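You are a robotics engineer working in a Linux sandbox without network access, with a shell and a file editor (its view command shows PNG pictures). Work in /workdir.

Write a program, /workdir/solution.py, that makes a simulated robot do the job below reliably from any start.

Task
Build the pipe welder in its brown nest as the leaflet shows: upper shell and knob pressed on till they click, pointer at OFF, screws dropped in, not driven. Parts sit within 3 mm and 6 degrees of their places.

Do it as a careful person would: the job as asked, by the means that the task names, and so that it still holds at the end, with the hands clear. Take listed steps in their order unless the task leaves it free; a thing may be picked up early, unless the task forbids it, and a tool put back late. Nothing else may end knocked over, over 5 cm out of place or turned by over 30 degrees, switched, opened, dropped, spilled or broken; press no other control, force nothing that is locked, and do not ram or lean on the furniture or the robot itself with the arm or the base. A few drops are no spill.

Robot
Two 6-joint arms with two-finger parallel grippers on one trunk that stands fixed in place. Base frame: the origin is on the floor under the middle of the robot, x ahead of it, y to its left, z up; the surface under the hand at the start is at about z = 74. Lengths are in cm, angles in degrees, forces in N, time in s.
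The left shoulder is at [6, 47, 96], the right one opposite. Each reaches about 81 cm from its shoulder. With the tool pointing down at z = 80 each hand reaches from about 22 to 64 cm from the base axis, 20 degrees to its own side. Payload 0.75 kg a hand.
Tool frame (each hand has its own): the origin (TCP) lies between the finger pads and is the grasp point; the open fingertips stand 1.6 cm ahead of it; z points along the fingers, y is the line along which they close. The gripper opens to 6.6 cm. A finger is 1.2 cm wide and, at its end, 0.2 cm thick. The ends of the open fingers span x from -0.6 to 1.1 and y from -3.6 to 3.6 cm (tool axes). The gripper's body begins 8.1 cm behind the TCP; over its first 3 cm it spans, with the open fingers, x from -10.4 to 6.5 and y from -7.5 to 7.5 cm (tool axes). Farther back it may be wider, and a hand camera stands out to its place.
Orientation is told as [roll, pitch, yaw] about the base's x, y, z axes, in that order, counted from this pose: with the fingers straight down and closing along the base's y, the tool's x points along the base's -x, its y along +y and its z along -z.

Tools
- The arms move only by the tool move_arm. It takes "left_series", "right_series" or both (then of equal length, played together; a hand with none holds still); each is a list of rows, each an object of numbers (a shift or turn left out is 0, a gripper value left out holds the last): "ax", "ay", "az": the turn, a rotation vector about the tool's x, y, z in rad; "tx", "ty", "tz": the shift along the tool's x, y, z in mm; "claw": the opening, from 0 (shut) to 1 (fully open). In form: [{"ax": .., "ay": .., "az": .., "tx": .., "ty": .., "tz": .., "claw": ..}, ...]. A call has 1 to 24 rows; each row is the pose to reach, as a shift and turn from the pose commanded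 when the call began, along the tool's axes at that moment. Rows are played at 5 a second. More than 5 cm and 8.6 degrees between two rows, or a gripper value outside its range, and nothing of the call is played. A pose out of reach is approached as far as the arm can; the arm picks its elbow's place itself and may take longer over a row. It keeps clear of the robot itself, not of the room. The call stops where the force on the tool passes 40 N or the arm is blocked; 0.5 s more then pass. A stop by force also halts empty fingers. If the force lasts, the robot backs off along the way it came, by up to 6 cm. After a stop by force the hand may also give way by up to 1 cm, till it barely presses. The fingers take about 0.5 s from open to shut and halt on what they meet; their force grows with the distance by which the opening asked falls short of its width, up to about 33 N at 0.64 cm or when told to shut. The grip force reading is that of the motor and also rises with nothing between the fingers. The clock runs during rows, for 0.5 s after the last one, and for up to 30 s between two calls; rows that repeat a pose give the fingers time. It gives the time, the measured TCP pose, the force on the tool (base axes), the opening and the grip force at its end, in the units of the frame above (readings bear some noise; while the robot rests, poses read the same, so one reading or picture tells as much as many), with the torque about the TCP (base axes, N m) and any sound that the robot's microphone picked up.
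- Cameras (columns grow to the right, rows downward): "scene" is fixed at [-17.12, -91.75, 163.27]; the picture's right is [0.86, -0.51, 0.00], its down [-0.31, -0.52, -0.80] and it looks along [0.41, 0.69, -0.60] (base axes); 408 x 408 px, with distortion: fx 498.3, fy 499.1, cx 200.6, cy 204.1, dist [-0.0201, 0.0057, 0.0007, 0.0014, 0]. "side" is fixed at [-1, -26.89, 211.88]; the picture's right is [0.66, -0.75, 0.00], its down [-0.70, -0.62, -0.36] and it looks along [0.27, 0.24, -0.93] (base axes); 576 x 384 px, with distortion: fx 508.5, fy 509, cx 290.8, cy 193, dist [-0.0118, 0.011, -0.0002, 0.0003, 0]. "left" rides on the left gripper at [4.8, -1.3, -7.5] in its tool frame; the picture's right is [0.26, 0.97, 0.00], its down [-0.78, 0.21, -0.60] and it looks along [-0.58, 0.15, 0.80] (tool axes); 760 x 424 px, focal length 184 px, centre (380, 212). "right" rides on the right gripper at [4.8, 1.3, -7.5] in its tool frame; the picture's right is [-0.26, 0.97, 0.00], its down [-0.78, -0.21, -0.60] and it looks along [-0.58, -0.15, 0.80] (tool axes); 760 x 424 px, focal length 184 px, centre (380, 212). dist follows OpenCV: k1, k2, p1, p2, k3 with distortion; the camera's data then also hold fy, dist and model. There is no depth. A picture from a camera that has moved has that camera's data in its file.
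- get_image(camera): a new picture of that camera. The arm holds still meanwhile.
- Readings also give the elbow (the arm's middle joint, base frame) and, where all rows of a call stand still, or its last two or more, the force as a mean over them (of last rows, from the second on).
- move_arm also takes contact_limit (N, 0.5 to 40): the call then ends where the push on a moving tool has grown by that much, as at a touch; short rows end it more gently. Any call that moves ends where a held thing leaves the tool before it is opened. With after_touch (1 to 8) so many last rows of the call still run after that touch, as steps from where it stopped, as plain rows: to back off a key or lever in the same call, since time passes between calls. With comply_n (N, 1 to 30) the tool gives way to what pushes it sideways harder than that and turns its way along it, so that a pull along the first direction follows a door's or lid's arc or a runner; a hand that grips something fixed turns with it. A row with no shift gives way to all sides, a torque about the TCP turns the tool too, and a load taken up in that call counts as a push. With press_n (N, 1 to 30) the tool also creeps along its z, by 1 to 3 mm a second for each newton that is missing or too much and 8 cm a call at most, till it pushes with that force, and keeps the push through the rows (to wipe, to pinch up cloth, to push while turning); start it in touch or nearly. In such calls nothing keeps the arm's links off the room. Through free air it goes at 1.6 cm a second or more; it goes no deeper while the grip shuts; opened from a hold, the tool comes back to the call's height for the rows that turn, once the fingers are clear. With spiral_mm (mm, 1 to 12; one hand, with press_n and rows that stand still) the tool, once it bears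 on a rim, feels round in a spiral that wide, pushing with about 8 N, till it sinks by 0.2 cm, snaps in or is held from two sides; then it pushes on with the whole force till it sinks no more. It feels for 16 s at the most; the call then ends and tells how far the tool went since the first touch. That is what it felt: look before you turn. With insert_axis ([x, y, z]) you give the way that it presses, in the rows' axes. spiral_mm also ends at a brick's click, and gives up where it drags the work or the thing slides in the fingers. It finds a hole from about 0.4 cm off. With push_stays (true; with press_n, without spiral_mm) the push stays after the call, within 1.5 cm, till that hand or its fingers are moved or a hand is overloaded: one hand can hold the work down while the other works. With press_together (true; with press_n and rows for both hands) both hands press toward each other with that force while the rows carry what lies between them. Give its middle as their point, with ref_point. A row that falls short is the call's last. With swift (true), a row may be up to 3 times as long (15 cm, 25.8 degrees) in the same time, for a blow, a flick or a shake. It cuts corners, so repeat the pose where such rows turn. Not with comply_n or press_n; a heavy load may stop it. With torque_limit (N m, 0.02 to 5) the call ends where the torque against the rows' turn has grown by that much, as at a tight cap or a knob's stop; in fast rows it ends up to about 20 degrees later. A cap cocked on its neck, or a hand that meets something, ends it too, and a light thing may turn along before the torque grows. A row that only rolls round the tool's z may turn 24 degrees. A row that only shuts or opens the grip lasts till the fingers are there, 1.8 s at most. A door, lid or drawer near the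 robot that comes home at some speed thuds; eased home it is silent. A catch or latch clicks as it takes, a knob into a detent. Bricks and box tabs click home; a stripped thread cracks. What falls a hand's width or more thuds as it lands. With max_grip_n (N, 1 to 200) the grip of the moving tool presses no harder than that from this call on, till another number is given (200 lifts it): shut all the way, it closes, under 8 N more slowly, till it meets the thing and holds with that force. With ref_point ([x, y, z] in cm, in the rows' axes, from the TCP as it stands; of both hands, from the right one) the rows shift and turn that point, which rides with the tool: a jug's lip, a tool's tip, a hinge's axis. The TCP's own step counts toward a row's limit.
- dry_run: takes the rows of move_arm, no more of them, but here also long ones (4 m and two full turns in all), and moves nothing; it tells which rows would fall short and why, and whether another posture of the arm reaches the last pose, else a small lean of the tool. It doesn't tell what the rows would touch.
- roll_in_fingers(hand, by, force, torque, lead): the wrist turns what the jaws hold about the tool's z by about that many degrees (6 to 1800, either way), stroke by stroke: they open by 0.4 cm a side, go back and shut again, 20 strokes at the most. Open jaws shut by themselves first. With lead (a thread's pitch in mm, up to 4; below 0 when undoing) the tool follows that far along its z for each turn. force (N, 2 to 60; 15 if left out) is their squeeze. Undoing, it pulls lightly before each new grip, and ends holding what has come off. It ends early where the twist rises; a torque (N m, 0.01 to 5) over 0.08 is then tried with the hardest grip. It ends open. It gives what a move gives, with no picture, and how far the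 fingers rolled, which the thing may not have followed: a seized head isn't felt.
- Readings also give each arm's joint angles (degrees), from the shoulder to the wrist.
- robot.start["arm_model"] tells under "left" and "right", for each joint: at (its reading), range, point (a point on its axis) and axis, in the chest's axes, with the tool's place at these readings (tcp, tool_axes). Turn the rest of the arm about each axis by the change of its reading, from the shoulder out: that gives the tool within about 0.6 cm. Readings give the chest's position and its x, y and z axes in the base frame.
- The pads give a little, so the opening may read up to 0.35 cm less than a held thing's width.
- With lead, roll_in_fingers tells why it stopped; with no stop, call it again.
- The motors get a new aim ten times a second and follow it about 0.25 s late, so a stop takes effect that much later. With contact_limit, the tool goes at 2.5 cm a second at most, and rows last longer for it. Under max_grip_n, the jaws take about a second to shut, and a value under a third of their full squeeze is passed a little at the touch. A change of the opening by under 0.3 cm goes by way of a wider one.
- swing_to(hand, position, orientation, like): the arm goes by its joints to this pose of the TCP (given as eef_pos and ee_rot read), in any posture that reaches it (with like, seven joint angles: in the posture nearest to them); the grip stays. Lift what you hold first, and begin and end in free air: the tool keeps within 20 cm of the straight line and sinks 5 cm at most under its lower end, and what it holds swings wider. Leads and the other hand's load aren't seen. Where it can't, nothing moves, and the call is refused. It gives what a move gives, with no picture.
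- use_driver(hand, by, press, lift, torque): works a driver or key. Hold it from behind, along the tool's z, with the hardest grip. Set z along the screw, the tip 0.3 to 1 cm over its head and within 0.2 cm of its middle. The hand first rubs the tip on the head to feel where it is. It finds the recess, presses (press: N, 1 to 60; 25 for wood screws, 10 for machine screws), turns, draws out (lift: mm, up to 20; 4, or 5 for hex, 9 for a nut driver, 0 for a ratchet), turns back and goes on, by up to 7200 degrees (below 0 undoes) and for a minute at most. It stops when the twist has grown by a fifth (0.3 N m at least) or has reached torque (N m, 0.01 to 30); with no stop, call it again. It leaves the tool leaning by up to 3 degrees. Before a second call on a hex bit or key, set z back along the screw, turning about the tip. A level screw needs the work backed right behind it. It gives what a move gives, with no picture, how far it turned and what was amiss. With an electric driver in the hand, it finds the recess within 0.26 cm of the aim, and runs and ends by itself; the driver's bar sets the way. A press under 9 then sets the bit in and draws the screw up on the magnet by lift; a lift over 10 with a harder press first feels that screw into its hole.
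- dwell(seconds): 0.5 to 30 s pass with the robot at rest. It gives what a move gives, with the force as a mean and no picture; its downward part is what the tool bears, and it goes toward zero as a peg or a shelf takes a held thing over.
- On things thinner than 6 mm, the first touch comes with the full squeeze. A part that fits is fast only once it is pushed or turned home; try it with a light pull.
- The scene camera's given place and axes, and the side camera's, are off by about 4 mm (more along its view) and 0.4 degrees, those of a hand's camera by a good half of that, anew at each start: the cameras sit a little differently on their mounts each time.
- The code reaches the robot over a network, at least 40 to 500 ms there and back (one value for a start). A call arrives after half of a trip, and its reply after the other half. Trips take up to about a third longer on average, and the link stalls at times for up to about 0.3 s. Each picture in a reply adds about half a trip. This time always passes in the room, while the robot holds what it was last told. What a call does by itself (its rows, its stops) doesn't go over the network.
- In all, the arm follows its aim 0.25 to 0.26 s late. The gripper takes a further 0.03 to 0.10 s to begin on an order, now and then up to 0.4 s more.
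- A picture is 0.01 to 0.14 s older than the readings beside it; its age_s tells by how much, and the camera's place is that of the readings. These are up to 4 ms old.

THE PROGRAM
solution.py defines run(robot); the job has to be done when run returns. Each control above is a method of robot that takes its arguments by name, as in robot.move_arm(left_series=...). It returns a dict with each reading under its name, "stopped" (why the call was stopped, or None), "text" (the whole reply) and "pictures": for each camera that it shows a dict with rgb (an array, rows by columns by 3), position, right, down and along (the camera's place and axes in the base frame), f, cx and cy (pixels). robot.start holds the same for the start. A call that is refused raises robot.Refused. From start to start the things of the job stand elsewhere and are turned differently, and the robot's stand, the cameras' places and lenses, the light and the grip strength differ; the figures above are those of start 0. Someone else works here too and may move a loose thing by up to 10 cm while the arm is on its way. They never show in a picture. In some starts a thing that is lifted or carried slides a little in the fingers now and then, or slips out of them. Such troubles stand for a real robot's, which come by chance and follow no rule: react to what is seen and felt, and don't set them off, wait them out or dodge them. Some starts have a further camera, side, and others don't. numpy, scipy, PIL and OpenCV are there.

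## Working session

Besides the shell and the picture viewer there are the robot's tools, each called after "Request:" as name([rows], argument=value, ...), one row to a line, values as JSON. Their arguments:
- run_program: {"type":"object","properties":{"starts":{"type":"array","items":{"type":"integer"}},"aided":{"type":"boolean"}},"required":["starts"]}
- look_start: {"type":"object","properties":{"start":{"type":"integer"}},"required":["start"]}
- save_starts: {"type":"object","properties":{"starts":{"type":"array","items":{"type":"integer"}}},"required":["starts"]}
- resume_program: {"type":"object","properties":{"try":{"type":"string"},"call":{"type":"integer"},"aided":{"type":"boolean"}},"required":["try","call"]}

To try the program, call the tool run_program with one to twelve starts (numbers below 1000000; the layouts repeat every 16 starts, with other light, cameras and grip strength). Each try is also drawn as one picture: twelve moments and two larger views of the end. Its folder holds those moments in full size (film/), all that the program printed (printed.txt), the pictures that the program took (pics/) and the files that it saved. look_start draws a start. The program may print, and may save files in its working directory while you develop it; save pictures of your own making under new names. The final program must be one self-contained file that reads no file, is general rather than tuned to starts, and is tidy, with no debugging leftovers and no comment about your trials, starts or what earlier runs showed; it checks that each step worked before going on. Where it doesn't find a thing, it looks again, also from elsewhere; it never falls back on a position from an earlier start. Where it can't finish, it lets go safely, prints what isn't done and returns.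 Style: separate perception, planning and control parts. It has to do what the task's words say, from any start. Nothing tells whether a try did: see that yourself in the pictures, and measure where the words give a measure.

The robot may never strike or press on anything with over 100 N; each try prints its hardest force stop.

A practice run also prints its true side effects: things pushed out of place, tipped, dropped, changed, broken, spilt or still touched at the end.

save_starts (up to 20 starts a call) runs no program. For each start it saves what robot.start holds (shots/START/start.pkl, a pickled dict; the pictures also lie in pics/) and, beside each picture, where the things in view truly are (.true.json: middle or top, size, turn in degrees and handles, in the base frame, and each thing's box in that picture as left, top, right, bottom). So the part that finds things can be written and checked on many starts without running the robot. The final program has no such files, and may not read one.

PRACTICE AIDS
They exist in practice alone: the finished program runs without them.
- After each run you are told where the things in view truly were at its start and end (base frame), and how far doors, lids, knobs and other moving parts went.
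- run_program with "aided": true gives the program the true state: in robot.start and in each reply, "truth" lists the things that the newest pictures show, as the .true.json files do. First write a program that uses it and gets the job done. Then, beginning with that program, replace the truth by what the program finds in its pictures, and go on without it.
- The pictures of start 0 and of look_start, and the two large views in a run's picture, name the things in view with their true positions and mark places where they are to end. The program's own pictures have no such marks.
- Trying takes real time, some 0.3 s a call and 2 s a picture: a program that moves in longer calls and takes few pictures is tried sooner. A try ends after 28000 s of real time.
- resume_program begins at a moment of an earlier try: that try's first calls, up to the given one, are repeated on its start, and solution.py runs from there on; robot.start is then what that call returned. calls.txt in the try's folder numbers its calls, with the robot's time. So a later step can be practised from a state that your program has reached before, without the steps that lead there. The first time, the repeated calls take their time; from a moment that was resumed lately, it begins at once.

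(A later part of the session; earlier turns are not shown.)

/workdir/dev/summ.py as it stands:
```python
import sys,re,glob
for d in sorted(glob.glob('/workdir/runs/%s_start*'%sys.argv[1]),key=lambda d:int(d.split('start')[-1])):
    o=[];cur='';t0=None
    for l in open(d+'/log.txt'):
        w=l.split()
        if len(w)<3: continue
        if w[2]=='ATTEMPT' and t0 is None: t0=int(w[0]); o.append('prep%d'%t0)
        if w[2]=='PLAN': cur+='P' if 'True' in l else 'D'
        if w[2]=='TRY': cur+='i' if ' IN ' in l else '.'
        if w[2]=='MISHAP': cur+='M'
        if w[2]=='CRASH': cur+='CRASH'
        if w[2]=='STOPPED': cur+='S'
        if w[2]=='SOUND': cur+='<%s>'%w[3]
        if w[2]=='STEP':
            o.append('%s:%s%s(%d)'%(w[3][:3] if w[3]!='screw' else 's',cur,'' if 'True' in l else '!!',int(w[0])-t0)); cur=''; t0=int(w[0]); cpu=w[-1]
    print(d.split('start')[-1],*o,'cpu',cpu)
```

Request:
run_program(starts=[44,45,46,47,48,49,50,51,52,53,54,55], aided=true)

```text
start 44: the program ran to its end; ended at 652 s after 442 calls; force stops 1, the hardest at 40 N; side effects: none; picture: runs/031_start44/film.png
truly, at the start (base frame, cm): lower shell middle [35.7, 19.0, 74.9], turned -14.0 degrees; heater unit middle [53.4, 19.8, 76.1], turned -57.0 degrees; green indicator middle [47.7, -31.6, 76.2], turned -90.0 degrees; red indicator middle [47.7, -36.2, 76.2], turned -90.0 degrees; lamp keeper middle [61.0, -21.6, 74.6], turned -46.0 degrees; shaft bush middle [37.7, -49.6, 74.6], turned 154.0 degrees; dial thermostat middle [30.5, -24.9, 76.1], turned 86.0 degrees; terminal block middle [60.8, -3.3, 75.0], turned -87.0 degrees; blue capacitor middle [31.8, -20.4, 75.0], turned 176.0 degrees; rocker switch middle [30.8, 0.0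, 74.8], turned -56.0 degrees; mains inlet middle [57.1, -27.5, 74.7], turned 75.0 degrees; mica shield middle [58.4, -43.0, 76.0], turned -90.0 degrees; upper shell middle [37.1, -39.5, 74.9], turned -88.0 degrees; pointer knob middle [52.4, -43.5, 75.4], turned 83.0 degrees
truly, at the end (base frame, cm): lower shell middle [44.2, -16.2, 75.9], turned -90.0 degrees; heater unit middle [53.4, 19.8, 76.1], turned -57.0 degrees; green indicator middle [47.7, -31.6, 76.2], turned -90.0 degrees; red indicator middle [47.7, -36.2, 76.2], turned -90.0 degrees; lamp keeper middle [61.0, -21.6, 74.6], turned -46.0 degrees; shaft bush middle [37.7, -49.6, 74.6], turned 154.0 degrees; dial thermostat middle [41.9, -11.3, 77.5], turned -90.0 degrees; terminal block middle [60.8, -3.3, 75.0], turned -87.0 degrees; blue capacitor middle [31.8, -20.4, 75.0], turned 176.0 degrees; rocker switch middle [30.8, 0.0, 74.8], turned -56.0 degrees; mains inlet middle [57.1, -27.5, 74.7], turned 75.0 degrees; mica shield middle [58.4, -43.0, 76.0], turned -90.0 degrees; shell screw middle [44.3, -11.1, 78.2], turned -138.0 degrees; shell screw middle [39.3, -9.9, 78.2], turned -120.0 degrees; shell screw middle [39.2, -12.8, 78.2], turned -89.0 degrees; shell screw middle [47.6, -21.4, 78.2], turned -89.0 degrees
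bad []

start 45: the program ran to its end; ended at 720 s after 436 calls; force stops 0; side effects: none; picture: runs/031_start45/film.png
truly, at the start (base frame, cm): lower shell middle [30.4, 42.9, 74.9], turned 162.0 degrees; heater unit middle [47.2, 28.9, 76.3], turned 77.0 degrees; green indicator middle [42.7, -16.6, 76.2], turned -90.0 degrees; red indicator middle [42.7, -21.2, 76.2], turned -90.0 degrees; lamp keeper middle [55.6, -32.9, 75.2], turned 13.0 degrees; shaft bush middle [57.9, -19.0, 74.6], turned 93.0 degrees; dial thermostat middle [32.4, -34.1, 76.1], turned 49.0 degrees; terminal block middle [61.2, -19.9, 75.0], turned 91.0 degrees; blue capacitor middle [42.4, -12.2, 74.4], turned 8.0 degrees; rocker switch middle [62.0, -27.0, 74.8], turned -98.0 degrees; mains inlet middle [57.6, -28.5, 75.1], turned -94.0 degrees; mica shield middle [53.4, -28.0, 76.0], turned -90.0 degrees; upper shell middle [27.0, -22.9, 74.9], turned -91.0 degrees; pointer knob middle [40.3, -30.1, 75.4], turned 73.0 degrees; white test plug middle [47.1, -66.6, 74.6], turned -90.0 degrees; green test plug middle [47.1, -61.0, 74.6], turned -90.0 degrees
truly, at the end (base frame, cm): lower shell middle [39.2, -1.2, 75.9], turned -89.0 degrees; heater unit middle [47.2, 28.9, 76.3], turned 77.0 degrees; lamp keeper middle [55.6, -32.9, 75.2], turned 13.0 degrees; shaft bush middle [57.9, -19.0, 74.6], turned 93.0 degrees; dial thermostat middle [36.9, 3.7, 77.5], turned -89.0 degrees; terminal block middle [61.2, -19.9, 75.0], turned 91.0 degrees; blue capacitor middle [42.4, -12.2, 74.4], turned 8.0 degrees; rocker switch middle [62.0, -27.0, 74.8], turned -98.0 degrees; mains inlet middle [57.6, -28.5, 75.1], turned -94.0 degrees; mica shield middle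 [53.4, -28.0, 76.0], turned -90.0 degrees; shell screw middle [39.4, 4.0, 78.2], turned -75.0 degrees; shell screw middle [34.2, 2.3, 78.2], turned -92.0 degrees; shell screw middle [42.6, -6.4, 78.2], turned -96.0 degrees; upper shell middle [39.2, -1.1, 77.9], turned -90.0 degrees; pointer knob middle [36.4, 3.7, 79.7], turned -90.0 degrees; black test lead middle [33.7, -47.6, 74.2]
bad []

start 46: the program ran to its end; ended at 882 s after 619 calls; force stops 0; side effects: none; picture: runs/031_start46/film.png
truly, at the start (base frame, cm): lower shell middle [32.1, 30.4, 74.9], turned -65.0 degrees; heater unit middle [48.0, 28.2, 76.2], turned -69.0 degrees; green indicator middle [42.7, -26.6, 76.2], turned -90.0 degrees; red indicator middle [42.7, -31.2, 76.2], turned -90.0 degrees; lamp keeper middle [23.0, -15.8, 74.6], turned -85.0 degrees; shaft bush middle [39.7, -29.6, 75.2], turned -84.0 degrees; dial thermostat middle [44.2, -45.5, 76.1], turned -66.0 degrees; terminal block middle [56.1, -21.3, 75.0], turned 73.0 degrees; blue capacitor middle [52.7, -16.9, 75.0], turned -31.0 degrees; rocker switch middle [28.5, -14.2, 74.8], turned 149.0 degrees; mains inlet middle [22.5, -21.1, 74.8], turned 10.0 degrees; mica shield middle [53.4, -38.0, 76.0], turned -90.0 degrees; upper shell middle [30.2, -35.2, 74.9], turned -88.0 degrees; pointer knob middle [52.7, -42.1, 75.4], turned -23.0 degrees
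truly, at the end (base frame, cm): lower shell middle [39.2, -11.1, 75.9], turned -89.0 degrees; heater unit middle [48.0, 28.2, 76.2], turned -69.0 degrees; green indicator middle [42.7, -26.6, 76.2], turned -90.0 degrees; lamp keeper middle [23.0, -15.8, 74.6], turned -85.0 degrees; shaft bush middle [39.7, -29.6, 75.2], turned -84.0 degrees; dial thermostat middle [36.8, -6.3, 77.5], turned -89.0 degrees; terminal block middle [56.1, -21.3, 75.0], turned 73.0 degrees; blue capacitor middle [52.7, -16.9, 75.0], turned -31.0 degrees; rocker switch middle [28.5, -14.2, 74.8], turned 149.0 degrees; mains inlet middle [22.5, -21.1, 74.8], turned 10.0 degrees; mica shield middle [53.4, -38.0, 76.0], turned -90.0 degrees; shell screw middle [39.3, -6.0, 78.2], turned -89.0 degrees; shell screw middle [30.3, -6.3, 74.2], turned -5.0 degrees; shell screw middle [34.2, -7.9, 78.2], turned -117.0 degrees; shell screw middle [42.7, -16.3, 78.2], turned -105.0 degrees; upper shell middle [39.2, -11.1, 77.9], turned -89.0 degrees
bad ['screw 3']

start 47: the program ran to its end; ended at 956 s after 607 calls; force stops 0; side effects: pw screw is still touched; picture: runs/031_start47/film.png
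truly, at the start (base frame, cm): lower shell middle [33.5, 28.4, 74.9], turned -77.0 degrees; heater unit middle [54.8, 29.2, 76.0], turned 164.0 degrees; green indicator middle [47.7, -21.6, 76.2], turned -90.0 degrees; red indicator middle [47.7, -26.2, 76.2], turned -90.0 degrees; lamp keeper middle [66.4, -33.3, 74.6], turned -67.0 degrees; shaft bush middle [58.8, -23.6, 75.2], turned -59.0 degrees; dial thermostat middle [56.0, -11.8, 76.1], turned -13.0 degrees; terminal block middle [68.9, -26.1, 75.0], turned -83.0 degrees; blue capacitor middle [29.6, 4.1, 75.0], turned -106.0 degrees; rocker switch middle [30.8, -2.7, 74.8], turned 149.0 degrees; mains inlet middle [27.5, -15.5, 74.8], turned -67.0 degrees; mica shield middle [58.4, -33.0, 76.0], turned -90.0 degrees; upper shell middle [34.9, -30.6, 74.9], turned 105.0 degrees; pointer knob middle [49.2, -34.2, 75.4], turned -5.0 degrees
truly, at the end (base frame, cm): lower shell middle [44.2, -6.2, 75.9], turned -90.0 degrees; heater unit middle [54.8, 29.2, 76.0], turned 164.0 degrees; lamp keeper middle [66.4, -33.3, 74.6], turned -67.0 degrees; shaft bush middle [58.8, -23.6, 75.2], turned -59.0 degrees; dial thermostat middle [41.8, -1.3, 77.5], turned -90.0 degrees; terminal block middle [68.9, -26.1, 75.0], turned -83.0 degrees; blue capacitor middle [29.6, 4.1, 75.0], turned -106.0 degrees; rocker switch middle [30.8, -2.7, 74.8], turned 149.0 degrees; mains inlet middle [27.5, -15.5, 74.8], turned -67.0 degrees; mica shield middle [58.4, -33.0, 76.0], turned -90.0 degrees; shell screw middle [49.2, -1.5, 78.2], turned -132.0 degrees; shell screw middle [45.1, -2.0, 79.0], turned -145.0 degrees; shell screw middle [39.9, -0.6, 79.6], turned 4.0 degrees; shell screw middle [39.2, -2.8, 79.7],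 turned -88.0 degrees; shell screw middle [57.7, -5.0, 75.7], turned -90.0 degrees; upper shell middle [44.2, -6.2, 77.9], turned -90.0 degrees
bad ['screw 2', 'screw 3', 'late screw 4']

start 48: the program ran to its end; ended at 954 s after 588 calls; force stops 0; side effects: none; picture: runs/031_start48/film.png
truly, at the start (base frame, cm): lower shell middle [32.2, 34.4, 74.9], turned -92.0 degrees; heater unit middle [55.9, 24.5, 75.8], turned 88.0 degrees; red indicator middle [47.7, -26.2, 76.2], turned -90.0 degrees; lamp keeper middle [28.6, -10.1, 74.6], turned -45.0 degrees; shaft bush middle [42.8, -27.2, 74.6], turned -102.0 degrees; dial thermostat middle [55.0, -13.7, 76.1], turned -174.0 degrees; terminal block middle [63.6, -31.3, 75.0], turned 80.0 degrees; blue capacitor middle [35.0, -38.5, 75.0], turned -126.0 degrees; rocker switch middle [41.3, -18.4, 74.8], turned -116.0 degrees; mains inlet middle [60.5, -11.7, 74.8], turned 171.0 degrees; mica shield middle [58.4, -33.0, 76.0], turned -90.0 degrees; upper shell middle [34.9, -28.7, 74.9], turned -90.0 degrees; pointer knob middle [52.2, -37.9, 75.4], turned 94.0 degrees; black test lead middle [38.7, -52.6, 74.2]; black test plug middle [52.1, -50.0, 74.6], turned -90.0 degrees; leaflet middle [74.7, 7.3, 87.3], turned -87.0 degrees
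truly, at the end (base frame, cm): lower shell middle [44.2, -6.2, 75.9], turned -90.0 degrees; heater unit middle [55.9, 24.5, 75.8], turned 88.0 degrees; green indicator middle [47.7, -21.6, 76.2], turned -90.0 degrees; red indicator middle [47.7, -26.2, 76.2], turned -90.0 degrees; lamp keeper middle [28.6, -10.1, 74.6], turned -45.0 degrees; shaft bush middle [42.8, -27.2, 74.6], turned -102.0 degrees; dial thermostat middle [41.9, -1.2, 77.5], turned -90.0 degrees; terminal block middle [63.6, -31.3, 75.0], turned 80.0 degrees; blue capacitor middle [35.0, -38.5, 75.0], turned -126.0 degrees; rocker switch middle [41.3, -18.4, 74.8], turned -116.0 degrees; mains inlet middle [60.5, -11.7, 74.8], turned 171.0 degrees; mica shield middle [58.4, -33.0, 76.0], turned -90.0 degrees; shell screw middle [47.0, 2.4, 75.2], turned -99.0 degrees; shell screw middle [39.4, 0.0, 78.2], turned -40.0 degrees; shell screw middle [39.3, -2.9, 78.2], turned -132.0 degrees; upper shell middle [44.2, -6.2, 77.9], turned -90.0 degrees
bad ['screw 2', 'late screw 5']

start 49: the program ran to its end; ended at 843 s after 613 calls; force stops 0; side effects: none; picture: runs/031_start49/film.png
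truly, at the start (base frame, cm): lower shell middle [31.7, 28.6, 74.9], turned -90.0 degrees; heater unit middle [48.3, 17.2, 75.8], turned -42.0 degrees; green indicator middle [42.7, -26.6, 76.2], turned -90.0 degrees; red indicator middle [42.7, -31.2, 76.2], turned -90.0 degrees; lamp keeper middle [31.9, -37.4, 74.6], turned -10.0 degrees; shaft bush middle [48.3, -24.5, 75.2], turned 22.0 degrees; dial thermostat middle [58.2, -8.1, 76.1], turned 19.0 degrees; terminal block middle [24.6, -11.0, 75.0], turned -118.0 degrees; blue capacitor middle [58.0, -38.3, 74.4], turned -12.0 degrees; rocker switch middle [64.6, -31.5, 74.8], turned -14.0 degrees; mains inlet middle [49.8, -28.5, 75.4], turned 2.0 degrees; mica shield middle [53.4, -38.0, 76.0], turned -90.0 degrees; upper shell middle [28.5, -25.6, 74.9], turned 85.0 degrees; pointer knob middle [45.1, -35.5, 75.4], turned -10.0 degrees
truly, at the end (base frame, cm): lower shell middle [39.2, -11.2, 75.9], turned -89.0 degrees; heater unit middle [48.3, 17.2, 75.8], turned -42.0 degrees; green indicator middle [42.7, -26.6, 76.2], turned -90.0 degrees; red indicator middle [42.7, -31.2, 76.2], turned -90.0 degrees; lamp keeper middle [31.9, -37.4, 74.6], turned -10.0 degrees; shaft bush middle [48.3, -24.5, 75.2], turned 22.0 degrees; dial thermostat middle [36.9, -6.3, 77.5], turned -89.0 degrees; terminal block middle [24.6, -11.0, 75.0], turned -118.0 degrees; blue capacitor middle [58.0, -38.3, 74.4], turned -12.0 degrees; rocker switch middle [64.6, -31.5, 74.8], turned -14.0 degrees; mains inlet middle [49.8, -28.5, 75.4], turned 2.0 degrees; mica shield middle [53.4, -38.0, 76.0], turned -90.0 degrees; shell screw middle [39.3, -6.1, 78.2], turned -100.0 degrees; shell screw middle [34.2, -5.0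, 78.2], turned 147.0 degrees; shell screw middle [34.2, -7.9, 78.2], turned -121.0 degrees; shell screw middle [42.9, -16.3, 78.2], turned -165.0 degrees
bad []

start 50: the program ran to its end; ended at 875 s after 595 calls; force stops 0; side effects: none; picture: runs/031_start50/film.png
truly, at the start (base frame, cm): lower shell middle [30.3, 34.2, 74.9], turned -156.0 degrees; heater unit middle [45.8, 12.2, 75.8], turned 0.0 degrees; green indicator middle [42.7, -26.6, 76.2], turned -90.0 degrees; red indicator middle [42.7, -31.2, 76.2], turned -90.0 degrees; lamp keeper middle [63.0, -34.9, 74.6], turned -105.0 degrees; shaft bush middle [35.9, -23.2, 74.6], turned 17.0 degrees; dial thermostat middle [50.8, -29.1, 76.7], turned 13.0 degrees; terminal block middle [56.3, -20.1, 75.0], turned 28.0 degrees; blue capacitor middle [47.9, -0.7, 75.0], turned -85.0 degrees; rocker switch middle [38.4, -27.8, 74.8], turned -172.0 degrees; mains inlet middle [67.7, -32.4, 74.8], turned -8.0 degrees; mica shield middle [53.4, -38.0, 76.0], turned -90.0 degrees; upper shell middle [28.2, -34.4, 74.9], turned -103.0 degrees; pointer knob middle [47.5, -36.8, 75.4], turned 108.0 degrees
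truly, at the end (base frame, cm): lower shell middle [39.2, -11.2, 75.9], turned -90.0 degrees; heater unit middle [45.8, 12.2, 75.8], turned 0.0 degrees; green indicator middle [42.7, -26.6, 76.2], turned -90.0 degrees; red indicator middle [42.7, -31.2, 76.2], turned -90.0 degrees; lamp keeper middle [63.0, -34.9, 74.6], turned -105.0 degrees; shaft bush middle [35.9, -23.2, 74.6], turned 17.0 degrees; terminal block middle [56.3, -20.1, 75.0], turned 28.0 degrees; blue capacitor middle [47.9, -0.7, 75.0], turned -85.0 degrees; rocker switch middle [38.4, -27.8, 74.8], turned -172.0 degrees; mains inlet middle [67.7, -32.4, 74.8], turned -8.0 degrees; mica shield middle [53.4, -38.0, 76.0], turned -90.0 degrees; shell screw middle [39.3, -6.0, 78.2], turned -90.0 degrees; shell screw middle [34.4, -4.9, 78.2], turned -106.0 degrees; shell screw middle [34.2, -7.8, 78.2], turned -76.0 degrees; shell screw middle [42.5, -16.5, 78.2], turned -71.0 degrees; upper shell middle [39.2, -11.2, 77.9], turned -91.0 degrees
bad []

start 51: the program ran to its end; ended at 955 s after 541 calls; force stops 0; side effects: none; picture: runs/031_start51/film.png
truly, at the start (base frame, cm): lower shell middle [30.7, 33.2, 74.9], turned -100.0 degrees; heater unit middle [48.4, 28.9, 76.0], turned 105.0 degrees; green indicator middle [42.7, -16.6, 76.2], turned -90.0 degrees; red indicator middle [42.7, -21.2, 76.2], turned -90.0 degrees; lamp keeper middle [23.2, -2.0, 74.6], turned -72.0 degrees; shaft bush middle [47.6, 6.2, 74.6], turned -27.0 degrees; dial thermostat middle [47.8, -22.5, 76.7], turned 51.0 degrees; terminal block middle [57.5, -6.9, 75.0], turned -38.0 degrees; blue capacitor middle [35.6, -29.9, 75.0], turned 140.0 degrees; rocker switch middle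 [65.0, -21.0, 74.8], turned -8.0 degrees; mains inlet middle [53.1, -10.1, 74.8], turned 12.0 degrees; mica shield middle [53.4, -28.0, 76.0], turned -90.0 degrees; upper shell middle [29.2, -17.6, 74.9], turned -100.0 degrees; pointer knob middle [44.6, -27.6, 75.4], turned -97.0 degrees; black test plug middle [47.1, -45.0, 74.6], turned -90.0 degrees; black test lead middle [33.7, -47.6, 74.2]
truly, at the end (base frame, cm): lower shell middle [39.3, -1.2, 77.8], turned -90.0 degrees; heater unit middle [48.4, 28.9, 76.0], turned 104.0 degrees; green indicator middle [42.7, -16.6, 76.2], turned -90.0 degrees; red indicator middle [42.7, -21.2, 76.2], turned -90.0 degrees; lamp keeper middle [23.2, -2.0, 74.6], turned -72.0 degrees; shaft bush middle [47.6, 6.2, 74.6], turned -27.0 degrees; dial thermostat middle [42.5, 2.6, 78.3], turned -50.0 degrees; terminal block middle [57.5, -6.9, 75.0], turned -38.0 degrees; blue capacitor middle [35.6, -29.9, 75.0], turned 140.0 degrees; rocker switch middle [65.0, -21.0, 74.8], turned -8.0 degrees; mains inlet middle [53.1, -10.1, 74.8], turned 12.0 degrees; mica shield middle [53.4, -28.0, 76.0], turned -90.0 degrees; shell screw middle [52.7, 14.0, 75.7], turned -90.0 degrees; shell screw middle [52.7, 10.5, 75.7], turned -90.0 degrees; shell screw middle [52.7, 7.0, 75.7], turned -90.0 degrees; upper shell middle [39.2, -1.2, 75.9], turned -90.0 degrees
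bad ['dial thermostat', 'late upper shell']

start 52: the program ran to its end; ended at 759 s after 532 calls; force stops 0; side effects: none; picture: runs/031_start52/film.png
truly, at the start (base frame, cm): lower shell middle [34.2, 28.8, 74.9], turned -173.0 degrees; heater unit middle [54.2, 30.2, 76.1], turned -12.0 degrees; green indicator middle [47.7, -26.6, 76.2], turned -90.0 degrees; red indicator middle [47.7, -31.2, 76.2], turned -90.0 degrees; lamp keeper middle [32.3, -11.8, 74.6], turned 73.0 degrees; shaft bush middle [52.4, -36.7, 75.2], turned -106.0 degrees; dial thermostat middle [54.1, -29.6, 76.7], turned 165.0 degrees; terminal block middle [54.1, -21.4, 75.0], turned -92.0 degrees; blue capacitor middle [66.3, -30.9, 75.0], turned -29.0 degrees; rocker switch middle [75.3, -32.4, 74.8], turned -171.0 degrees; mains inlet middle [43.3, -31.0, 74.8], turned 84.0 degrees; mica shield middle [58.4, -38.0, 76.0], turned -90.0 degrees; upper shell middle [34.1, -30.8, 74.9], turned -89.0 degrees; pointer knob middle [41.1, -42.7, 74.8], turned -174.0 degrees; leaflet middle [77.7, -7.0, 87.3], turned -90.0 degrees
truly, at the end (base frame, cm): lower shell middle [44.2, -11.2, 75.9], turned -90.0 degrees; heater unit middle [54.2, 30.2, 76.1], turned -12.0 degrees; green indicator middle [47.7, -26.6, 76.2], turned -90.0 degrees; lamp keeper middle [32.3, -11.8, 74.6], turned 73.0 degrees; shaft bush middle [52.4, -36.7, 75.2], turned -106.0 degrees; dial thermostat middle [41.9, -6.2, 77.5], turned -90.0 degrees; terminal block middle [54.1, -21.4, 75.0], turned -92.0 degrees; blue capacitor middle [66.3, -30.9, 75.0], turned -29.0 degrees; rocker switch middle [75.3, -32.4, 74.8], turned -171.0 degrees; mains inlet middle [43.3, -31.0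, 74.8], turned 84.0 degrees; mica shield middle [58.4, -38.0, 76.0], turned -90.0 degrees; shell screw middle [49.1, -6.5, 78.2], turned -122.0 degrees; shell screw middle [44.3, -6.0, 78.2], turned -162.0 degrees; shell screw middle [39.3, -4.9, 78.2], turned -153.0 degrees; shell screw middle [39.2, -7.8, 78.2], turned -154.0 degrees; shell screw middle [47.6, -16.5, 78.2], turned -107.0 degrees
bad []

start 53: the program ran to its end; ended at 977 s after 613 calls; force stops 0; side effects: pw screw is still touched; picture: runs/031_start53/film.png
truly, at the start (base frame, cm): lower shell middle [33.8, 26.1, 74.9], turned -101.0 degrees; heater unit middle [51.0, 22.3, 75.8], turned 10.0 degrees; green indicator middle [47.7, -26.6, 76.2], turned -90.0 degrees; red indicator middle [47.7, -31.2, 76.2], turned -90.0 degrees; lamp keeper middle [29.6, -16.1, 74.6], turned -95.0 degrees; shaft bush middle [55.4, -27.9, 75.2], turned -151.0 degrees; dial thermostat middle [31.3, -9.9, 76.1], turned -55.0 degrees; terminal block middle [51.6, -25.3, 75.6], turned 110.0 degrees; blue capacitor middle [53.4, -35.1, 75.6], turned 43.0 degrees; rocker switch middle [36.9, -42.8, 74.8], turned 31.0 degrees; mains inlet middle [49.1, -34.9, 75.4], turned -10.0 degrees; mica shield middle [58.4, -38.0, 76.0], turned -90.0 degrees; upper shell middle [32.7, -31.6, 74.9], turned -95.0 degrees; pointer knob middle [54.9, -44.3, 74.8], turned 65.0 degrees; leaflet middle [74.7, -0.1, 87.3], turned -83.0 degrees; black test lead middle [38.7, -57.6, 74.2]
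truly, at the end (base frame, cm): lower shell middle [44.2, -11.3, 75.9], turned -91.0 degrees; heater unit middle [51.0, 22.3, 75.8], turned 10.0 degrees; green indicator middle [47.7, -26.6, 76.2], turned -90.0 degrees; lamp keeper middle [29.6, -16.1, 74.6], turned -95.0 degrees; shaft bush middle [55.4, -27.9, 75.2], turned -151.0 degrees; dial thermostat middle [41.9, -6.3, 77.5], turned -90.0 degrees; terminal block middle [51.6, -25.3, 75.6], turned 110.0 degrees; blue capacitor middle [53.4, -35.1, 75.6], turned 43.0 degrees; rocker switch middle [36.9, -42.8, 74.8], turned 31.0 degrees; mains inlet middle [49.1, -34.9, 75.4], turned -10.0 degrees; mica shield middle [58.4, -38.0, 76.0], turned -90.0 degrees; shell screw middle [44.3, -6.2, 78.2], turned 172.0 degrees; shell screw middle [39.4, -5.1, 78.2], turned 27.0 degrees; shell screw middle [39.3, -7.9, 78.2], turned -135.0 degrees; shell screw middle [47.6, -16.5, 80.1], turned -76.0 degrees; upper shell middle [44.2, -11.3, 77.9], turned -90.0 degrees
bad ['screw 2', 'late screw 5']

start 54: the program ran to its end; ended at 648 s after 487 calls; force stops 0; side effects: none; picture: runs/031_start54/film.png
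truly, at the start (base frame, cm): lower shell middle [31.3, 42.9, 74.9], turned 2.0 degrees; heater unit middle [54.7, 29.2, 75.8], turned 83.0 degrees; green indicator middle [42.7, -26.6, 76.2], turned -90.0 degrees; red indicator middle [42.7, -31.2, 76.2], turned -90.0 degrees; lamp keeper middle [50.4, -18.8, 74.6], turned 121.0 degrees; shaft bush middle [62.0, -29.9, 74.6], turned 126.0 degrees; dial thermostat middle [56.6, -18.9, 76.1], turned 59.0 degrees; terminal block middle [46.5, -29.4, 75.6], turned -26.0 degrees; blue capacitor middle [25.9, -22.7, 75.0], turned -132.0 degrees; rocker switch middle [43.2, -23.4, 75.2], turned -30.0 degrees; mains inlet middle [60.8, -34.4, 74.8], turned 5.0 degrees; mica shield middle [53.4, -38.0, 76.0], turned -90.0 degrees; upper shell middle [28.5, -33.3, 74.9], turned -87.0 degrees; pointer knob middle [33.3, -44.3, 74.8], turned -160.0 degrees; leaflet middle [70.6, -2.9, 87.3], turned -89.0 degrees
truly, at the end (base frame, cm): lower shell middle [39.2, -11.2, 75.9], turned -90.0 degrees; heater unit middle [54.7, 29.2, 75.8], turned 83.0 degrees; green indicator middle [42.7, -26.6, 76.2], turned -90.0 degrees; lamp keeper middle [50.4, -18.8, 74.6], turned 121.0 degrees; shaft bush middle [62.0, -29.9, 74.6], turned 126.0 degrees; dial thermostat middle [36.8, -6.3, 77.5], turned -90.0 degrees; terminal block middle [46.5, -29.4, 75.6], turned -26.0 degrees; blue capacitor middle [25.9, -22.7, 75.0], turned -132.0 degrees; rocker switch middle [43.2, -23.4, 75.2], turned -30.0 degrees; mains inlet middle [60.8, -34.4, 74.8], turned 5.0 degrees; mica shield middle [53.4, -38.0, 76.0], turned -90.0 degrees; shell screw middle [39.3, -6.0, 78.2], turned -96.0 degrees; shell screw middle [34.3, -5.0, 78.2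], turned -135.0 degrees; shell screw middle [34.2, -7.9, 78.2], turned -84.0 degrees; shell screw middle [42.7, -16.4, 78.2], turned -110.0 degrees; upper shell middle [39.2, -11.2, 77.9], turned -90.0 degrees
bad []

start 55: the program ran to its end; ended at 966 s after 696 calls; force stops 0; side effects: pw screw is still touched; picture: runs/031_start55/film.png
truly, at the start (base frame, cm): lower shell middle [32.3, 33.8, 74.9], turned -86.0 degrees; heater unit middle [54.5, 36.6, 75.9], turned 124.0 degrees; green indicator middle [47.7, -21.6, 76.2], turned -90.0 degrees; red indicator middle [47.7, -26.2, 76.2], turned -90.0 degrees; lamp keeper middle [31.1, -14.1, 74.6], turned 85.0 degrees; shaft bush middle [66.6, -35.8, 74.6], turned -168.0 degrees; dial thermostat middle [58.3, -14.0, 76.1], turned -2.0 degrees; terminal block middle [53.1, -37.1, 75.6], turned 117.0 degrees; blue capacitor middle [50.5, -32.0, 75.6], turned -141.0 degrees; rocker switch middle [28.7, -10.0, 74.8], turned -15.0 degrees; mains inlet middle [57.9, -29.7, 75.4], turned 157.0 degrees; mica shield middle [58.4, -33.0, 76.0], turned -90.0 degrees; upper shell middle [33.9, -27.6, 74.9], turned -85.0 degrees; pointer knob middle [43.6, -34.3, 75.1], turned -125.0 degrees
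truly, at the end (base frame, cm): lower shell middle [44.2, -6.2, 75.9], turned -90.0 degrees; heater unit middle [54.5, 36.6, 75.9], turned 124.0 degrees; green indicator middle [47.7, -21.6, 76.2], turned -90.0 degrees; red indicator middle [47.7, -26.2, 76.2], turned -90.0 degrees; lamp keeper middle [31.1, -14.1, 74.6], turned 85.0 degrees; shaft bush middle [66.6, -35.8, 74.6], turned -168.0 degrees; dial thermostat middle [41.9, -1.2, 77.5], turned -90.0 degrees; terminal block middle [53.1, -37.1, 75.6], turned 117.0 degrees; blue capacitor middle [50.5, -32.0, 75.6], turned -141.0 degrees; rocker switch middle [28.7, -10.0, 74.8], turned -15.0 degrees; mains inlet middle [57.9, -29.7, 75.4], turned 157.0 degrees; mica shield middle [58.4, -33.0, 76.0], turned -90.0 degrees; shell screw middle [39.3, 0.0, 79.6], turned 133.0 degrees; upper shell middle [44.2, -6.2, 77.9], turned -90.0 degrees; pointer knob middle [41.4, -1.2, 79.7], turned -89.0 degrees; black test lead middle [38.7, -52.6, 74.2]
bad ['late screw 3']
```

```bash
cd /workdir && python dev/summ.py 031 2>&1 | cut -c1-260 | head -100
```

```text
44 prep78 low:DPi(128) dia:P.i(72) upp:PMPi<snap>(70) poi:Pi<snap>(50) s:PSMPMPi(90) s:Pi(45) s:Pi(40) s:P.(40) s:Pi(38) cpu 63.02
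45 prep92 low:Pi(84) dia:Pi(65) upp:Pi<snap>(77) poi:Pi<snap>(64) s:P.i(69) s:P..i(80) s:Pi(59) s:P.i(77) s:Pi(52) cpu 57.93
46 prep76 low:PMDPi(135) dia:Pi(54) upp:Pi<snap>(40) poi:Pi<snap>(46) s:P..i(69) s:P.i(51) s:PMPMP....SM!!(266) s:PMP.i(90) s:P.i(54) cpu 99.71
47 prep78 low:Pi(79) dia:Piiii.iMP..i(262) upp:Pi<snap>(69) poi:PMPi<snap>(104) s:Pi(50) s:PSM!!(168) s:P.SMSMMMM!!(100) cpu 102.72
48 prep84 low:Pi(80) dia:P.i.iMPiii(230) upp:Pi<snap>(66) poi:Pi<snap>(52) s:PiM(69) s:P....SMMMMM!!(207) s:P...i(104) s:Pi(62) cpu 77.58
49 prep78 low:DPi(130) dia:DPi(98) upp:Pi<snap>(60) poi:Pi<snap>(48) s:P.i(51) s:PMPi(60) s:P..i.i(106) s:P..i(68) s:P.iP...i(143) cpu 64.56
50 prep82 low:PMDPi(144) dia:P.i(69) upp:Pi<snap>(55) poi:Pi<snap>(58) s:Pi(46) s:Pi(42) s:PMP.....i(154) s:P..iPMPi(136) s:PMPMPi(88) cpu 69.93
51 prep83 low:Pi(72) dia:PiSM!!(210) cpu 92.72
52 prep79 low:DPi(123) dia:Pi(47) upp:Pi<snap>(53) poi:Pi<snap>(46) s:PSMPMPiM(132) s:Pi(54) s:P.i(64) s:P..i(70) s:P...i(91) cpu 65.87
53 prep82 low:DPMPi(132) dia:P.i(60) upp:P..i<snap>(105) poi:Pi<snap>(59) s:PiP..i(143) s:PMP.i!!(257) s:Pi(65) s:Pi(43) cpu 97.98
54 prep76 low:Pi(72) dia:Pi(56) upp:Pi<snap>(54) poi:Pi<snap>(43) s:Pi(43) s:PMP.i(78) s:P.....i(111) s:PMPi(61) s:Pi(53) cpu 57.85
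55 prep86 low:Pi(81) dia:Pi(69) upp:Pi<snap>(55) poi:Pi<snap>(56) s:Pi(62) s:Pi(55) cpu 58.41
```

```bash
cd /workdir && cat src/dc_screw.py src/g_arm.py
```

```text
class RodSight:
    """A thin held part in some pictures. The fingers hide most of its edges, so it is found by its two ends,
    which stay put in the pictures while the ground moves.

    head and end tell how far its upper and lower ends lie from where they are expected, across the picture
    and up along the part. place is its expected pose in the last view.
    """

    STEP = 0.025
    HEAD = PIVOT = np.array([0.0, 0.0, 2.56])

    def __init__(self, views, place):
        self.views, self.place = views, place
        ray = unit(apply(place, self.HEAD / 2) - views[-1].eye)
        across = unit(np.cross(place[:3, 2], ray))
        self.axes = np.array([across, np.cross(ray, across)])
        self.slant = float(place[:3, 2] @ self.axes[1])
        self.head, self.end = np.zeros((2, 2))
        self.head_noise = self.end_noise = 1.0

    def _colours(self, point, offsets):
        pixels = self.views[-1].project(apply(self.place, point) + offsets @ self.axes)
        return np.array([view.colours(pixels) for view in self.views])

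    def pose(self, slide, swing, closing):
        """The part's likeliest pose, if it may have slid and its tip swung by so much since it was last measured."""
        pivot = apply(self.place, self.PIVOT)
        information = belief(slide, np.degrees(swing / self.PIVOT[2])) + np.outer(*[np.r_[closing, 0, 0, 0] / 0.02] * 2)
        pull = np.zeros(6)
        for point, offset, noise in ((self.HEAD, self.head, self.head_noise), (np.zeros(3), self.end, self.end_noise)):
            rows = np.c_[self.axes, np.cross(apply(self.place, point) - pivot, self.axes)] / noise
            information, pull = information + rows.T @ rows, pull + rows.T @ offset / noise
        return nudged(self.place @ pose(self.PIVOT), np.linalg.solve(information, pull)) @ pose(-self.PIVOT)


class ScrewSight(RodSight):
    """A held screw. Its shank shows as a band of one colour, unlike what lies to either side of it.

    sunk: how much of it a hole hides. clarity: how sharply the band ends.
    """

    CONTRASTS = np.array([[0.12, 0.12, 0.12], [0.7, -0.7, 0], [0.45, 0.45, -0.9]])

    def __init__(self, views, place, sunk=0.0):
        super().__init__(views, place)
        span = (self.HEAD[2] - sunk) * self.slant
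        rises, sides = np.arange(max(span - 0.6, 0.3), -1.0, -self.STEP), np.arange(-0.7, 0.71, self.STEP)
        middles = np.stack(np.broadcast_arrays(sides[:, None] * (1 - rises / max(span, 0.7)), rises), -1)
        votes = self._votes(sunk * UP, middles, (rises > 0.15) & (rises < 0.8))
        scores = np.cumsum(votes, 1) * self.STEP - 0.4 * rises ** 2 - 1.0 * sides[:, None] ** 2
        side, end = np.unravel_index(scores.argmax(), scores.shape)
        self.end = middles[side, end] - [0, 0.04]
        self.clarity = float(votes[side, max(end - 12, 0):end + 1].mean() - votes[side, end:end + 12].mean())
        self.end_noise = 0.05 / np.clip(self.clarity, 0.1, 0.9) ** 1.5

    def _votes(self, origin, middles, shank):
        """For points on some lines from the head, how much more they look like its shank than like the ground."""
        left, *inner, right = (self._colours(origin, middles + [side, 0]) @ self.CONTRASTS.T
                               for side in (-0.25, -0.06, 0, 0.06, 0.25))
        inner, between = np.mean(inner, 0), right - left
        spread = np.sum(between ** 2, -1)
        ground = left + np.clip(np.sum((inner - left) * between, -1) / (spread + 1), 0.1, 0.9)[..., None] * between
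        own = np.median(inner[:, :, shank], (0, 2))[:, None]
        contrast = own - ground
        strength = np.sum(contrast ** 2, -1)
        share = np.clip(np.sum((inner - ground) * contrast, -1) / (strength + 1), 0, 1)
        grey = np.interp(np.linalg.norm(own[..., 1:], axis=-1) / (own[..., 0] + 5), (0.8, 1.8), (1, 0))
        return ((2 * share * grey - 1) * strength / (strength + 200 + 0.15 * spread)).mean(0)


class StemSight(RodSight):
    """A held indicator. Its ends are where its hue stops."""

    HEAD, PIVOT = np.array([0.0, 0.0, 2.8]), np.array([0.0, 0.0, 1.95])

    def __init__(self, views, place, kind):
        super().__init__(views, place)
        extent = (apply(place, kind.shape.corners()) - apply(place, self.PIVOT)) @ self.axes[1]
        rises = np.arange(extent.min() - 1.0, extent.max() + 0.6, self.STEP)
        offsets = np.stack(np.broadcast_arrays(np.array([-0.12, 0, 0.12])[:, None], rises), -1)
        colours, channel = self._colours(self.PIVOT, offsets), int(np.argmax(kind.colours[0]))
        rest = np.delete(colours, channel, -1).max(-1) * (1.25 if channel == 0 else 1.0)
        hue = (colours[..., channel] - rest) / (colours.sum(-1) + 40)
        hue = hue.max(1).min(0)
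        own = np.median(hue[np.abs(rises) < 0.2])
        if own > 0.06:
            votes = np.clip(hue / own - 0.55, -0.25, 0.25) * self.STEP
            sums = np.cumsum(votes)
            head = rises[(sums - 0.1 * (rises - extent.max()) ** 2).argmax()] - extent.max() + 0.04
            end = rises[(sums + 0.05 * (rises - extent.min()) ** 2).argmin()] - extent.min() - 0.13
            if abs(end) > 0.2:
                self.head, self.end, self.head_noise, self.end_noise = np.array([0, head]), np.array([0, end]), 0.15, 0.08


FULL_GAP = 6.6
TIP = np.array([TIP_X, 0.0, TIP_Z])


class Mishap(Exception):
    """A step can't go on as planned."""


class Arm:
    """Moves a hand to true poses, allowing for the sag and the friction of its joints."""

    def __init__(self, robot, side, sounds):
        self.robot, self.side, self.sounds = robot, side, sounds
        self.chain = Chain(robot.start["arm_model"][side], robot.start["chest position"])
        self.calibration = Calibration(self.chain)
        self._take(robot.start)
        self.camera = HandCamera(robot.start["pictures"][side], self.read_pose, self.calibration)
        self.heading = np.zeros(6)
        self.trim = np.zeros(3)
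        self.aim, self.aim_lost = self._command(self.joints, self.heading), True

    def _take(self, reply):
        angles = Rotation.from_euler("xyz", reply[self.side + "_ee_rot"], degrees=True)
        self.read_pose = pose(reply[self.side + "_eef_pos"], angles.as_matrix()) @ DOWN
        self.joints = self.chain.solve(self.read_pose)
        self.gap = reply[self.side + "_finger_gap"]
        self.force, self.grip = np.array(reply[self.side + "_contact_force"]), reply[self.side + "_grip_force"]
        self.reply = reply
        self.sounds += re.findall("snap|pop", str(reply.get("heard", "")))

    @property
    def tool(self):
        return self.calibration.tool(self.joints)

    def _slack(self, joints):
        """How far each joint sags from its command, and how far friction holds it to either side of that."""
        tool, points, _ = self.chain.frames(joints)
        outward = about_z(np.radians(joints[0]))[:, 0]
        elbow, wrist, hand = (np.array([points[2], points[3], tool[:3, 3]]) - points[0]) @ outward / 50
        sag = np.array([0, 0.38 * elbow + 0.66 * wrist + 0.33 * hand, 1.0 * (wrist - elbow) + 0.2 * (hand - elbow),
                        0, 0.6 * (hand - wrist) - 0.12, 0])
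        return sag, np.array([0.17, 0.3, 0.25, 0.15, 0.28, 0.2]) + 0.45 * np.abs(sag)

    def _command(self, joints, heading):
        """The pose to command so that joints moving with a heading (-1 to 1 each) come to these angles."""
        sag, friction = self._slack(joints)
        return shifted(self.chain.forward(joints - sag + heading * friction), self.trim)

    def _send(self, aims, gap=None, **options):
        """Plays commanded poses."""
        steps, last = [], self.aim
        for aim in aims:
            count = int(max(length(aim[:3, 3] - last[:3, 3]) / 4.8, angle_between(last, aim) / 8.3)) + 1
            steps += [blend(last, aim, (k + 1) / count) for k in range(count)]
            last = aim
        for first in range(0, len(steps), 24):
            rows = []
            for aim in steps[first:first + 24]:
                step = inverse(self.aim) @ aim
                rows.append(dict(zip(("tx", "ty", "tz", "ax", "ay", "az"),
                                     np.r_[10 * step[:3, 3], spin_vector(step)].tolist())))
                if gap is not None:
                    rows[-1]["claw"] = float(np.clip(gap / FULL_GAP, 0, 1))
            self._take(self.robot.move_arm(**{self.side + "_series": rows}, **options))
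            self.aim = aim
            self.aim_lost |= "out of reach" in self.reply["text"]
            if self.reply["stopped"]:
                self.heading, self.trim, self.aim = np.zeros(6), np.zeros(3), self.read_pose
                self.aim_lost = True
                raise Mishap(self.reply["stopped"])

    def _follow(self, path, gap=None, **options):
        """Leads the joints through a list of angles."""
        aims, last = [], self.joints
        for joints in path:
            self.heading = np.clip(self.heading + (joints - last) / 0.15, -1, 1)
            aims.append(self._command(joints, self.heading))
            last = joints
        self._send(aims, gap, **options)

    def _line(self, start, end, step):
        """The joints along a straight line of the tool; it slows down toward its end."""
        count = int(max(length(end[:3, 3] - start[:3, 3]) / step, angle_between(start, end) / 6)) + 1
        shares = np.r_[np.arange(1, count), count - 0.35, count] / count
        return [self.calibration.joints(blend(start, end, share)) for share in shares]

    def glide(self, *tools, step=2.0, gap=None, **options):
        """Moves in straight lines through tool poses, by about step cm in a row."""
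        path, last = [], self.tool
        for tool in tools:
            path += self._line(last, tool, step)
            last = tool
        self._follow(path, gap, **options)

    def _swing(self, start, end):
        """The joints along the way that turns them all evenly."""
        samples = [self.chain.forward(start + (end - start) * share) for share in np.linspace(0, 1, 9)]
        count = int(sum(max(length(b[:3, 3] - a[:3, 3]) / 4.0, angle_between(a, b) / 7.5)
                        for a, b in zip(samples, samples[1:]))) + 1
        return [start + (end - start) * share for share in np.r_[0.4, np.arange(1, count), count - 0.35, count] / count]

    def travel(self, tool, gap=None, cruise=0.0):
        """Moves through free air to a tool pose, crossing over with the fingertips no lower than a height."""
        if self.aim_lost:
            self.find_aim()
        self.trim = np.zeros(3)
        start = self.tool
        rise, over = (shifted(end, max(0.0, cruise - apply(end, TIP)[2]) * UP) for end in (start, tool))
        path = self._line(start, rise, 2.5)[:-2] + [self.calibration.joints(rise)]
        path += self._swing(path[-1], self.calibration.joints(over))
        if over[2, 3] > tool[2, 3] + 0.01:
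            path += self._line(over, tool, 2.5)
        self._follow(path, gap)
        droop = tool[2, 3] - self.tool[2, 3]
        if self.aim_lost:
            self.find_aim()
        elif droop > 0.2:
            self.trim = UP * min(droop, 1.0)

    def find_aim(self):
        """Gives the arm a known command again. The hand has to be in free air."""
        aim = self._command(self.joints, np.zeros(6))
        angles = Rotation.from_matrix((aim @ DOWN)[:3, :3]).as_euler("xyz", degrees=True)
        self.aim_lost = False
        try:
            self._take(self.robot.swing_to(hand=self.side, position=aim[:3, 3].tolist(), orientation=angles.tolist(),
                                           like=self.reply[self.side + "_joint angles"]))
            self.aim = aim
        except self.robot.Refused:
            pass

    def push(self, *shifts, gap=None, **options):
        """Shifts the command as it stands by each of some vectors in turn, one in a row."""
        self._send([shifted(self.aim, shift) for shift in shifts], gap, **options)

    def _swept(self, shift, point):
        """The command that shifts a point of the tool: sideways by the wrist alone, up or down by the arm."""
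        wrist = apply(self.aim, [0, 0, -self.chain.hand])
        lever = apply(self.aim, point) - wrist
        return pose(wrist + shift * UP, spin(np.cross(UP, shift) / lever[2])) @ pose(-wrist) @ self.aim

    def sweep(self, *shifts):
        """Takes the fingertips to each of some offsets in turn."""
        self._send([self._swept(shift, TIP) for shift in shifts])

    def lead(self, point, goal, stride, force, loose=0.0):
        """Takes a point of the tool straight up or down to a goal in short steps, steering it back onto that line.

        It stops where a force resists it, and isn't steered over the last stretch, as long as loose.
        Returns where the point last was without that force.
        """
        free, waits = apply(self.tool, point), 0
        sign = np.sign(goal[2] - free[2])
        for step in range(16):
            miss = goal - apply(self.tool, point)
            if -sign * self.force[2] > force or sign * miss[2] < 0.06:
                break
            free, steered = goal - miss, sign * miss[2] - loose
            aside = miss * [1, 1, 0] * (steered > 0)
            if length(aside) > (0.09 if steered < 0.25 else 0.22) and waits < 4:
                waits += 1
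            else:
                aside = aside + sign * (stride * UP - 0.04 * self.axes_at(self.tool)[0] * (steered > 0))
            self._send([self._swept(aside, point)])
        return free

    def rise(self, height, gap=None):
        """Lifts the hand straight up, gently at first."""
        start = self.tool
        lifts = [lift for lift in (0.15, 0.35, 0.6, 1.0, 1.6, 2.4, 3.5, 5.0, 7.0) if lift < height] + [height]
        self._follow([self.calibration.joints(shifted(start, lift * UP)) for lift in lifts], gap)

    def sink(self, depth, step=0.12):
        """Lowers the command of a hand that last moved down."""
        count = int(abs(depth) / step) + 1
        self.push(*[-UP * depth * (k + 1) / count for k in range(count)])

    def relax(self):
        """Stops pressing on what the hand touches, and creeping on, without lifting it."""
        eased = self._command(self.joints, np.zeros(6))
        share = min(1.0, (0.6 + 0.055 * max(self.force[2], 0)) / max(eased[2, 3] - self.aim[2, 3], 0.1))
        self.heading = self.heading * (1 - share)
        self._send([blend(self.aim, eased, share)])

    def axes_at(self, tool):
        """Outward from the shoulder, sideways and up, as rows."""
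        return about_z(np.radians(self.chain.bearing(tool[:3, 3]))).T

    def home_in(self, tool, point=TIP, across=0.08, along=0.12, tries=4, gap=None, clear=0.0):
        """Brings a point of the tool to its place in a pose, always arriving from the same side.

        clear lengthens the straight way down. Returns what is left of the way.
        """
        outward, sideways, _ = self.axes_at(tool)
        side = sideways * (-1 if self.side == "right" else 1)
        for attempt in range(tries):
            run_up = shifted(tool, (0.9 + clear) * UP - 0.35 * outward + 0.35 * side)
            path = self._line(self.tool, run_up, 1.5)[:-1]
            path[-1] = self.calibration.joints(run_up)
            path += [self.calibration.joints(shifted(tool, lift * UP + short * (side - outward)))
                     for lift, short in ((0.8 + clear, 0.1), (0.65 + clear, 0), (0.35 + clear / 3, 0), (0.12, 0), (0, 0))]
            self._follow(path, gap)
            miss = apply(tool, point) - apply(self.tool, point)
            if self.force[2] > 5.5:
                self.trim = self.trim + max(miss[2], 0.15) * UP
            elif length(miss[:2]) < across and abs(miss[2]) < along:
                break
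            else:
                self.trim = self.trim + np.clip(miss, -1, 1) / (1 + 0.55 * attempt)
        return miss

    def set_gap(self, gap, **options):
        self._send([self.aim], gap, **options)

    def close(self, gap, gently):
        """Grips. A gentle start lets the part settle between the fingers."""
        for options in [{"max_grip_n": 7}, {"max_grip_n": 200}] if gently else [{}]:
            self.set_gap(gap, **options)

    def look(self):
        """A view from the hand's camera."""
        reply = self.robot.get_image(camera=self.side)
        self.sounds += re.findall("snap|pop", str(reply.get("heard", "")))
        picture = reply["pictures"][self.side]
        return picture, self.camera.view(picture, self.gap)
```

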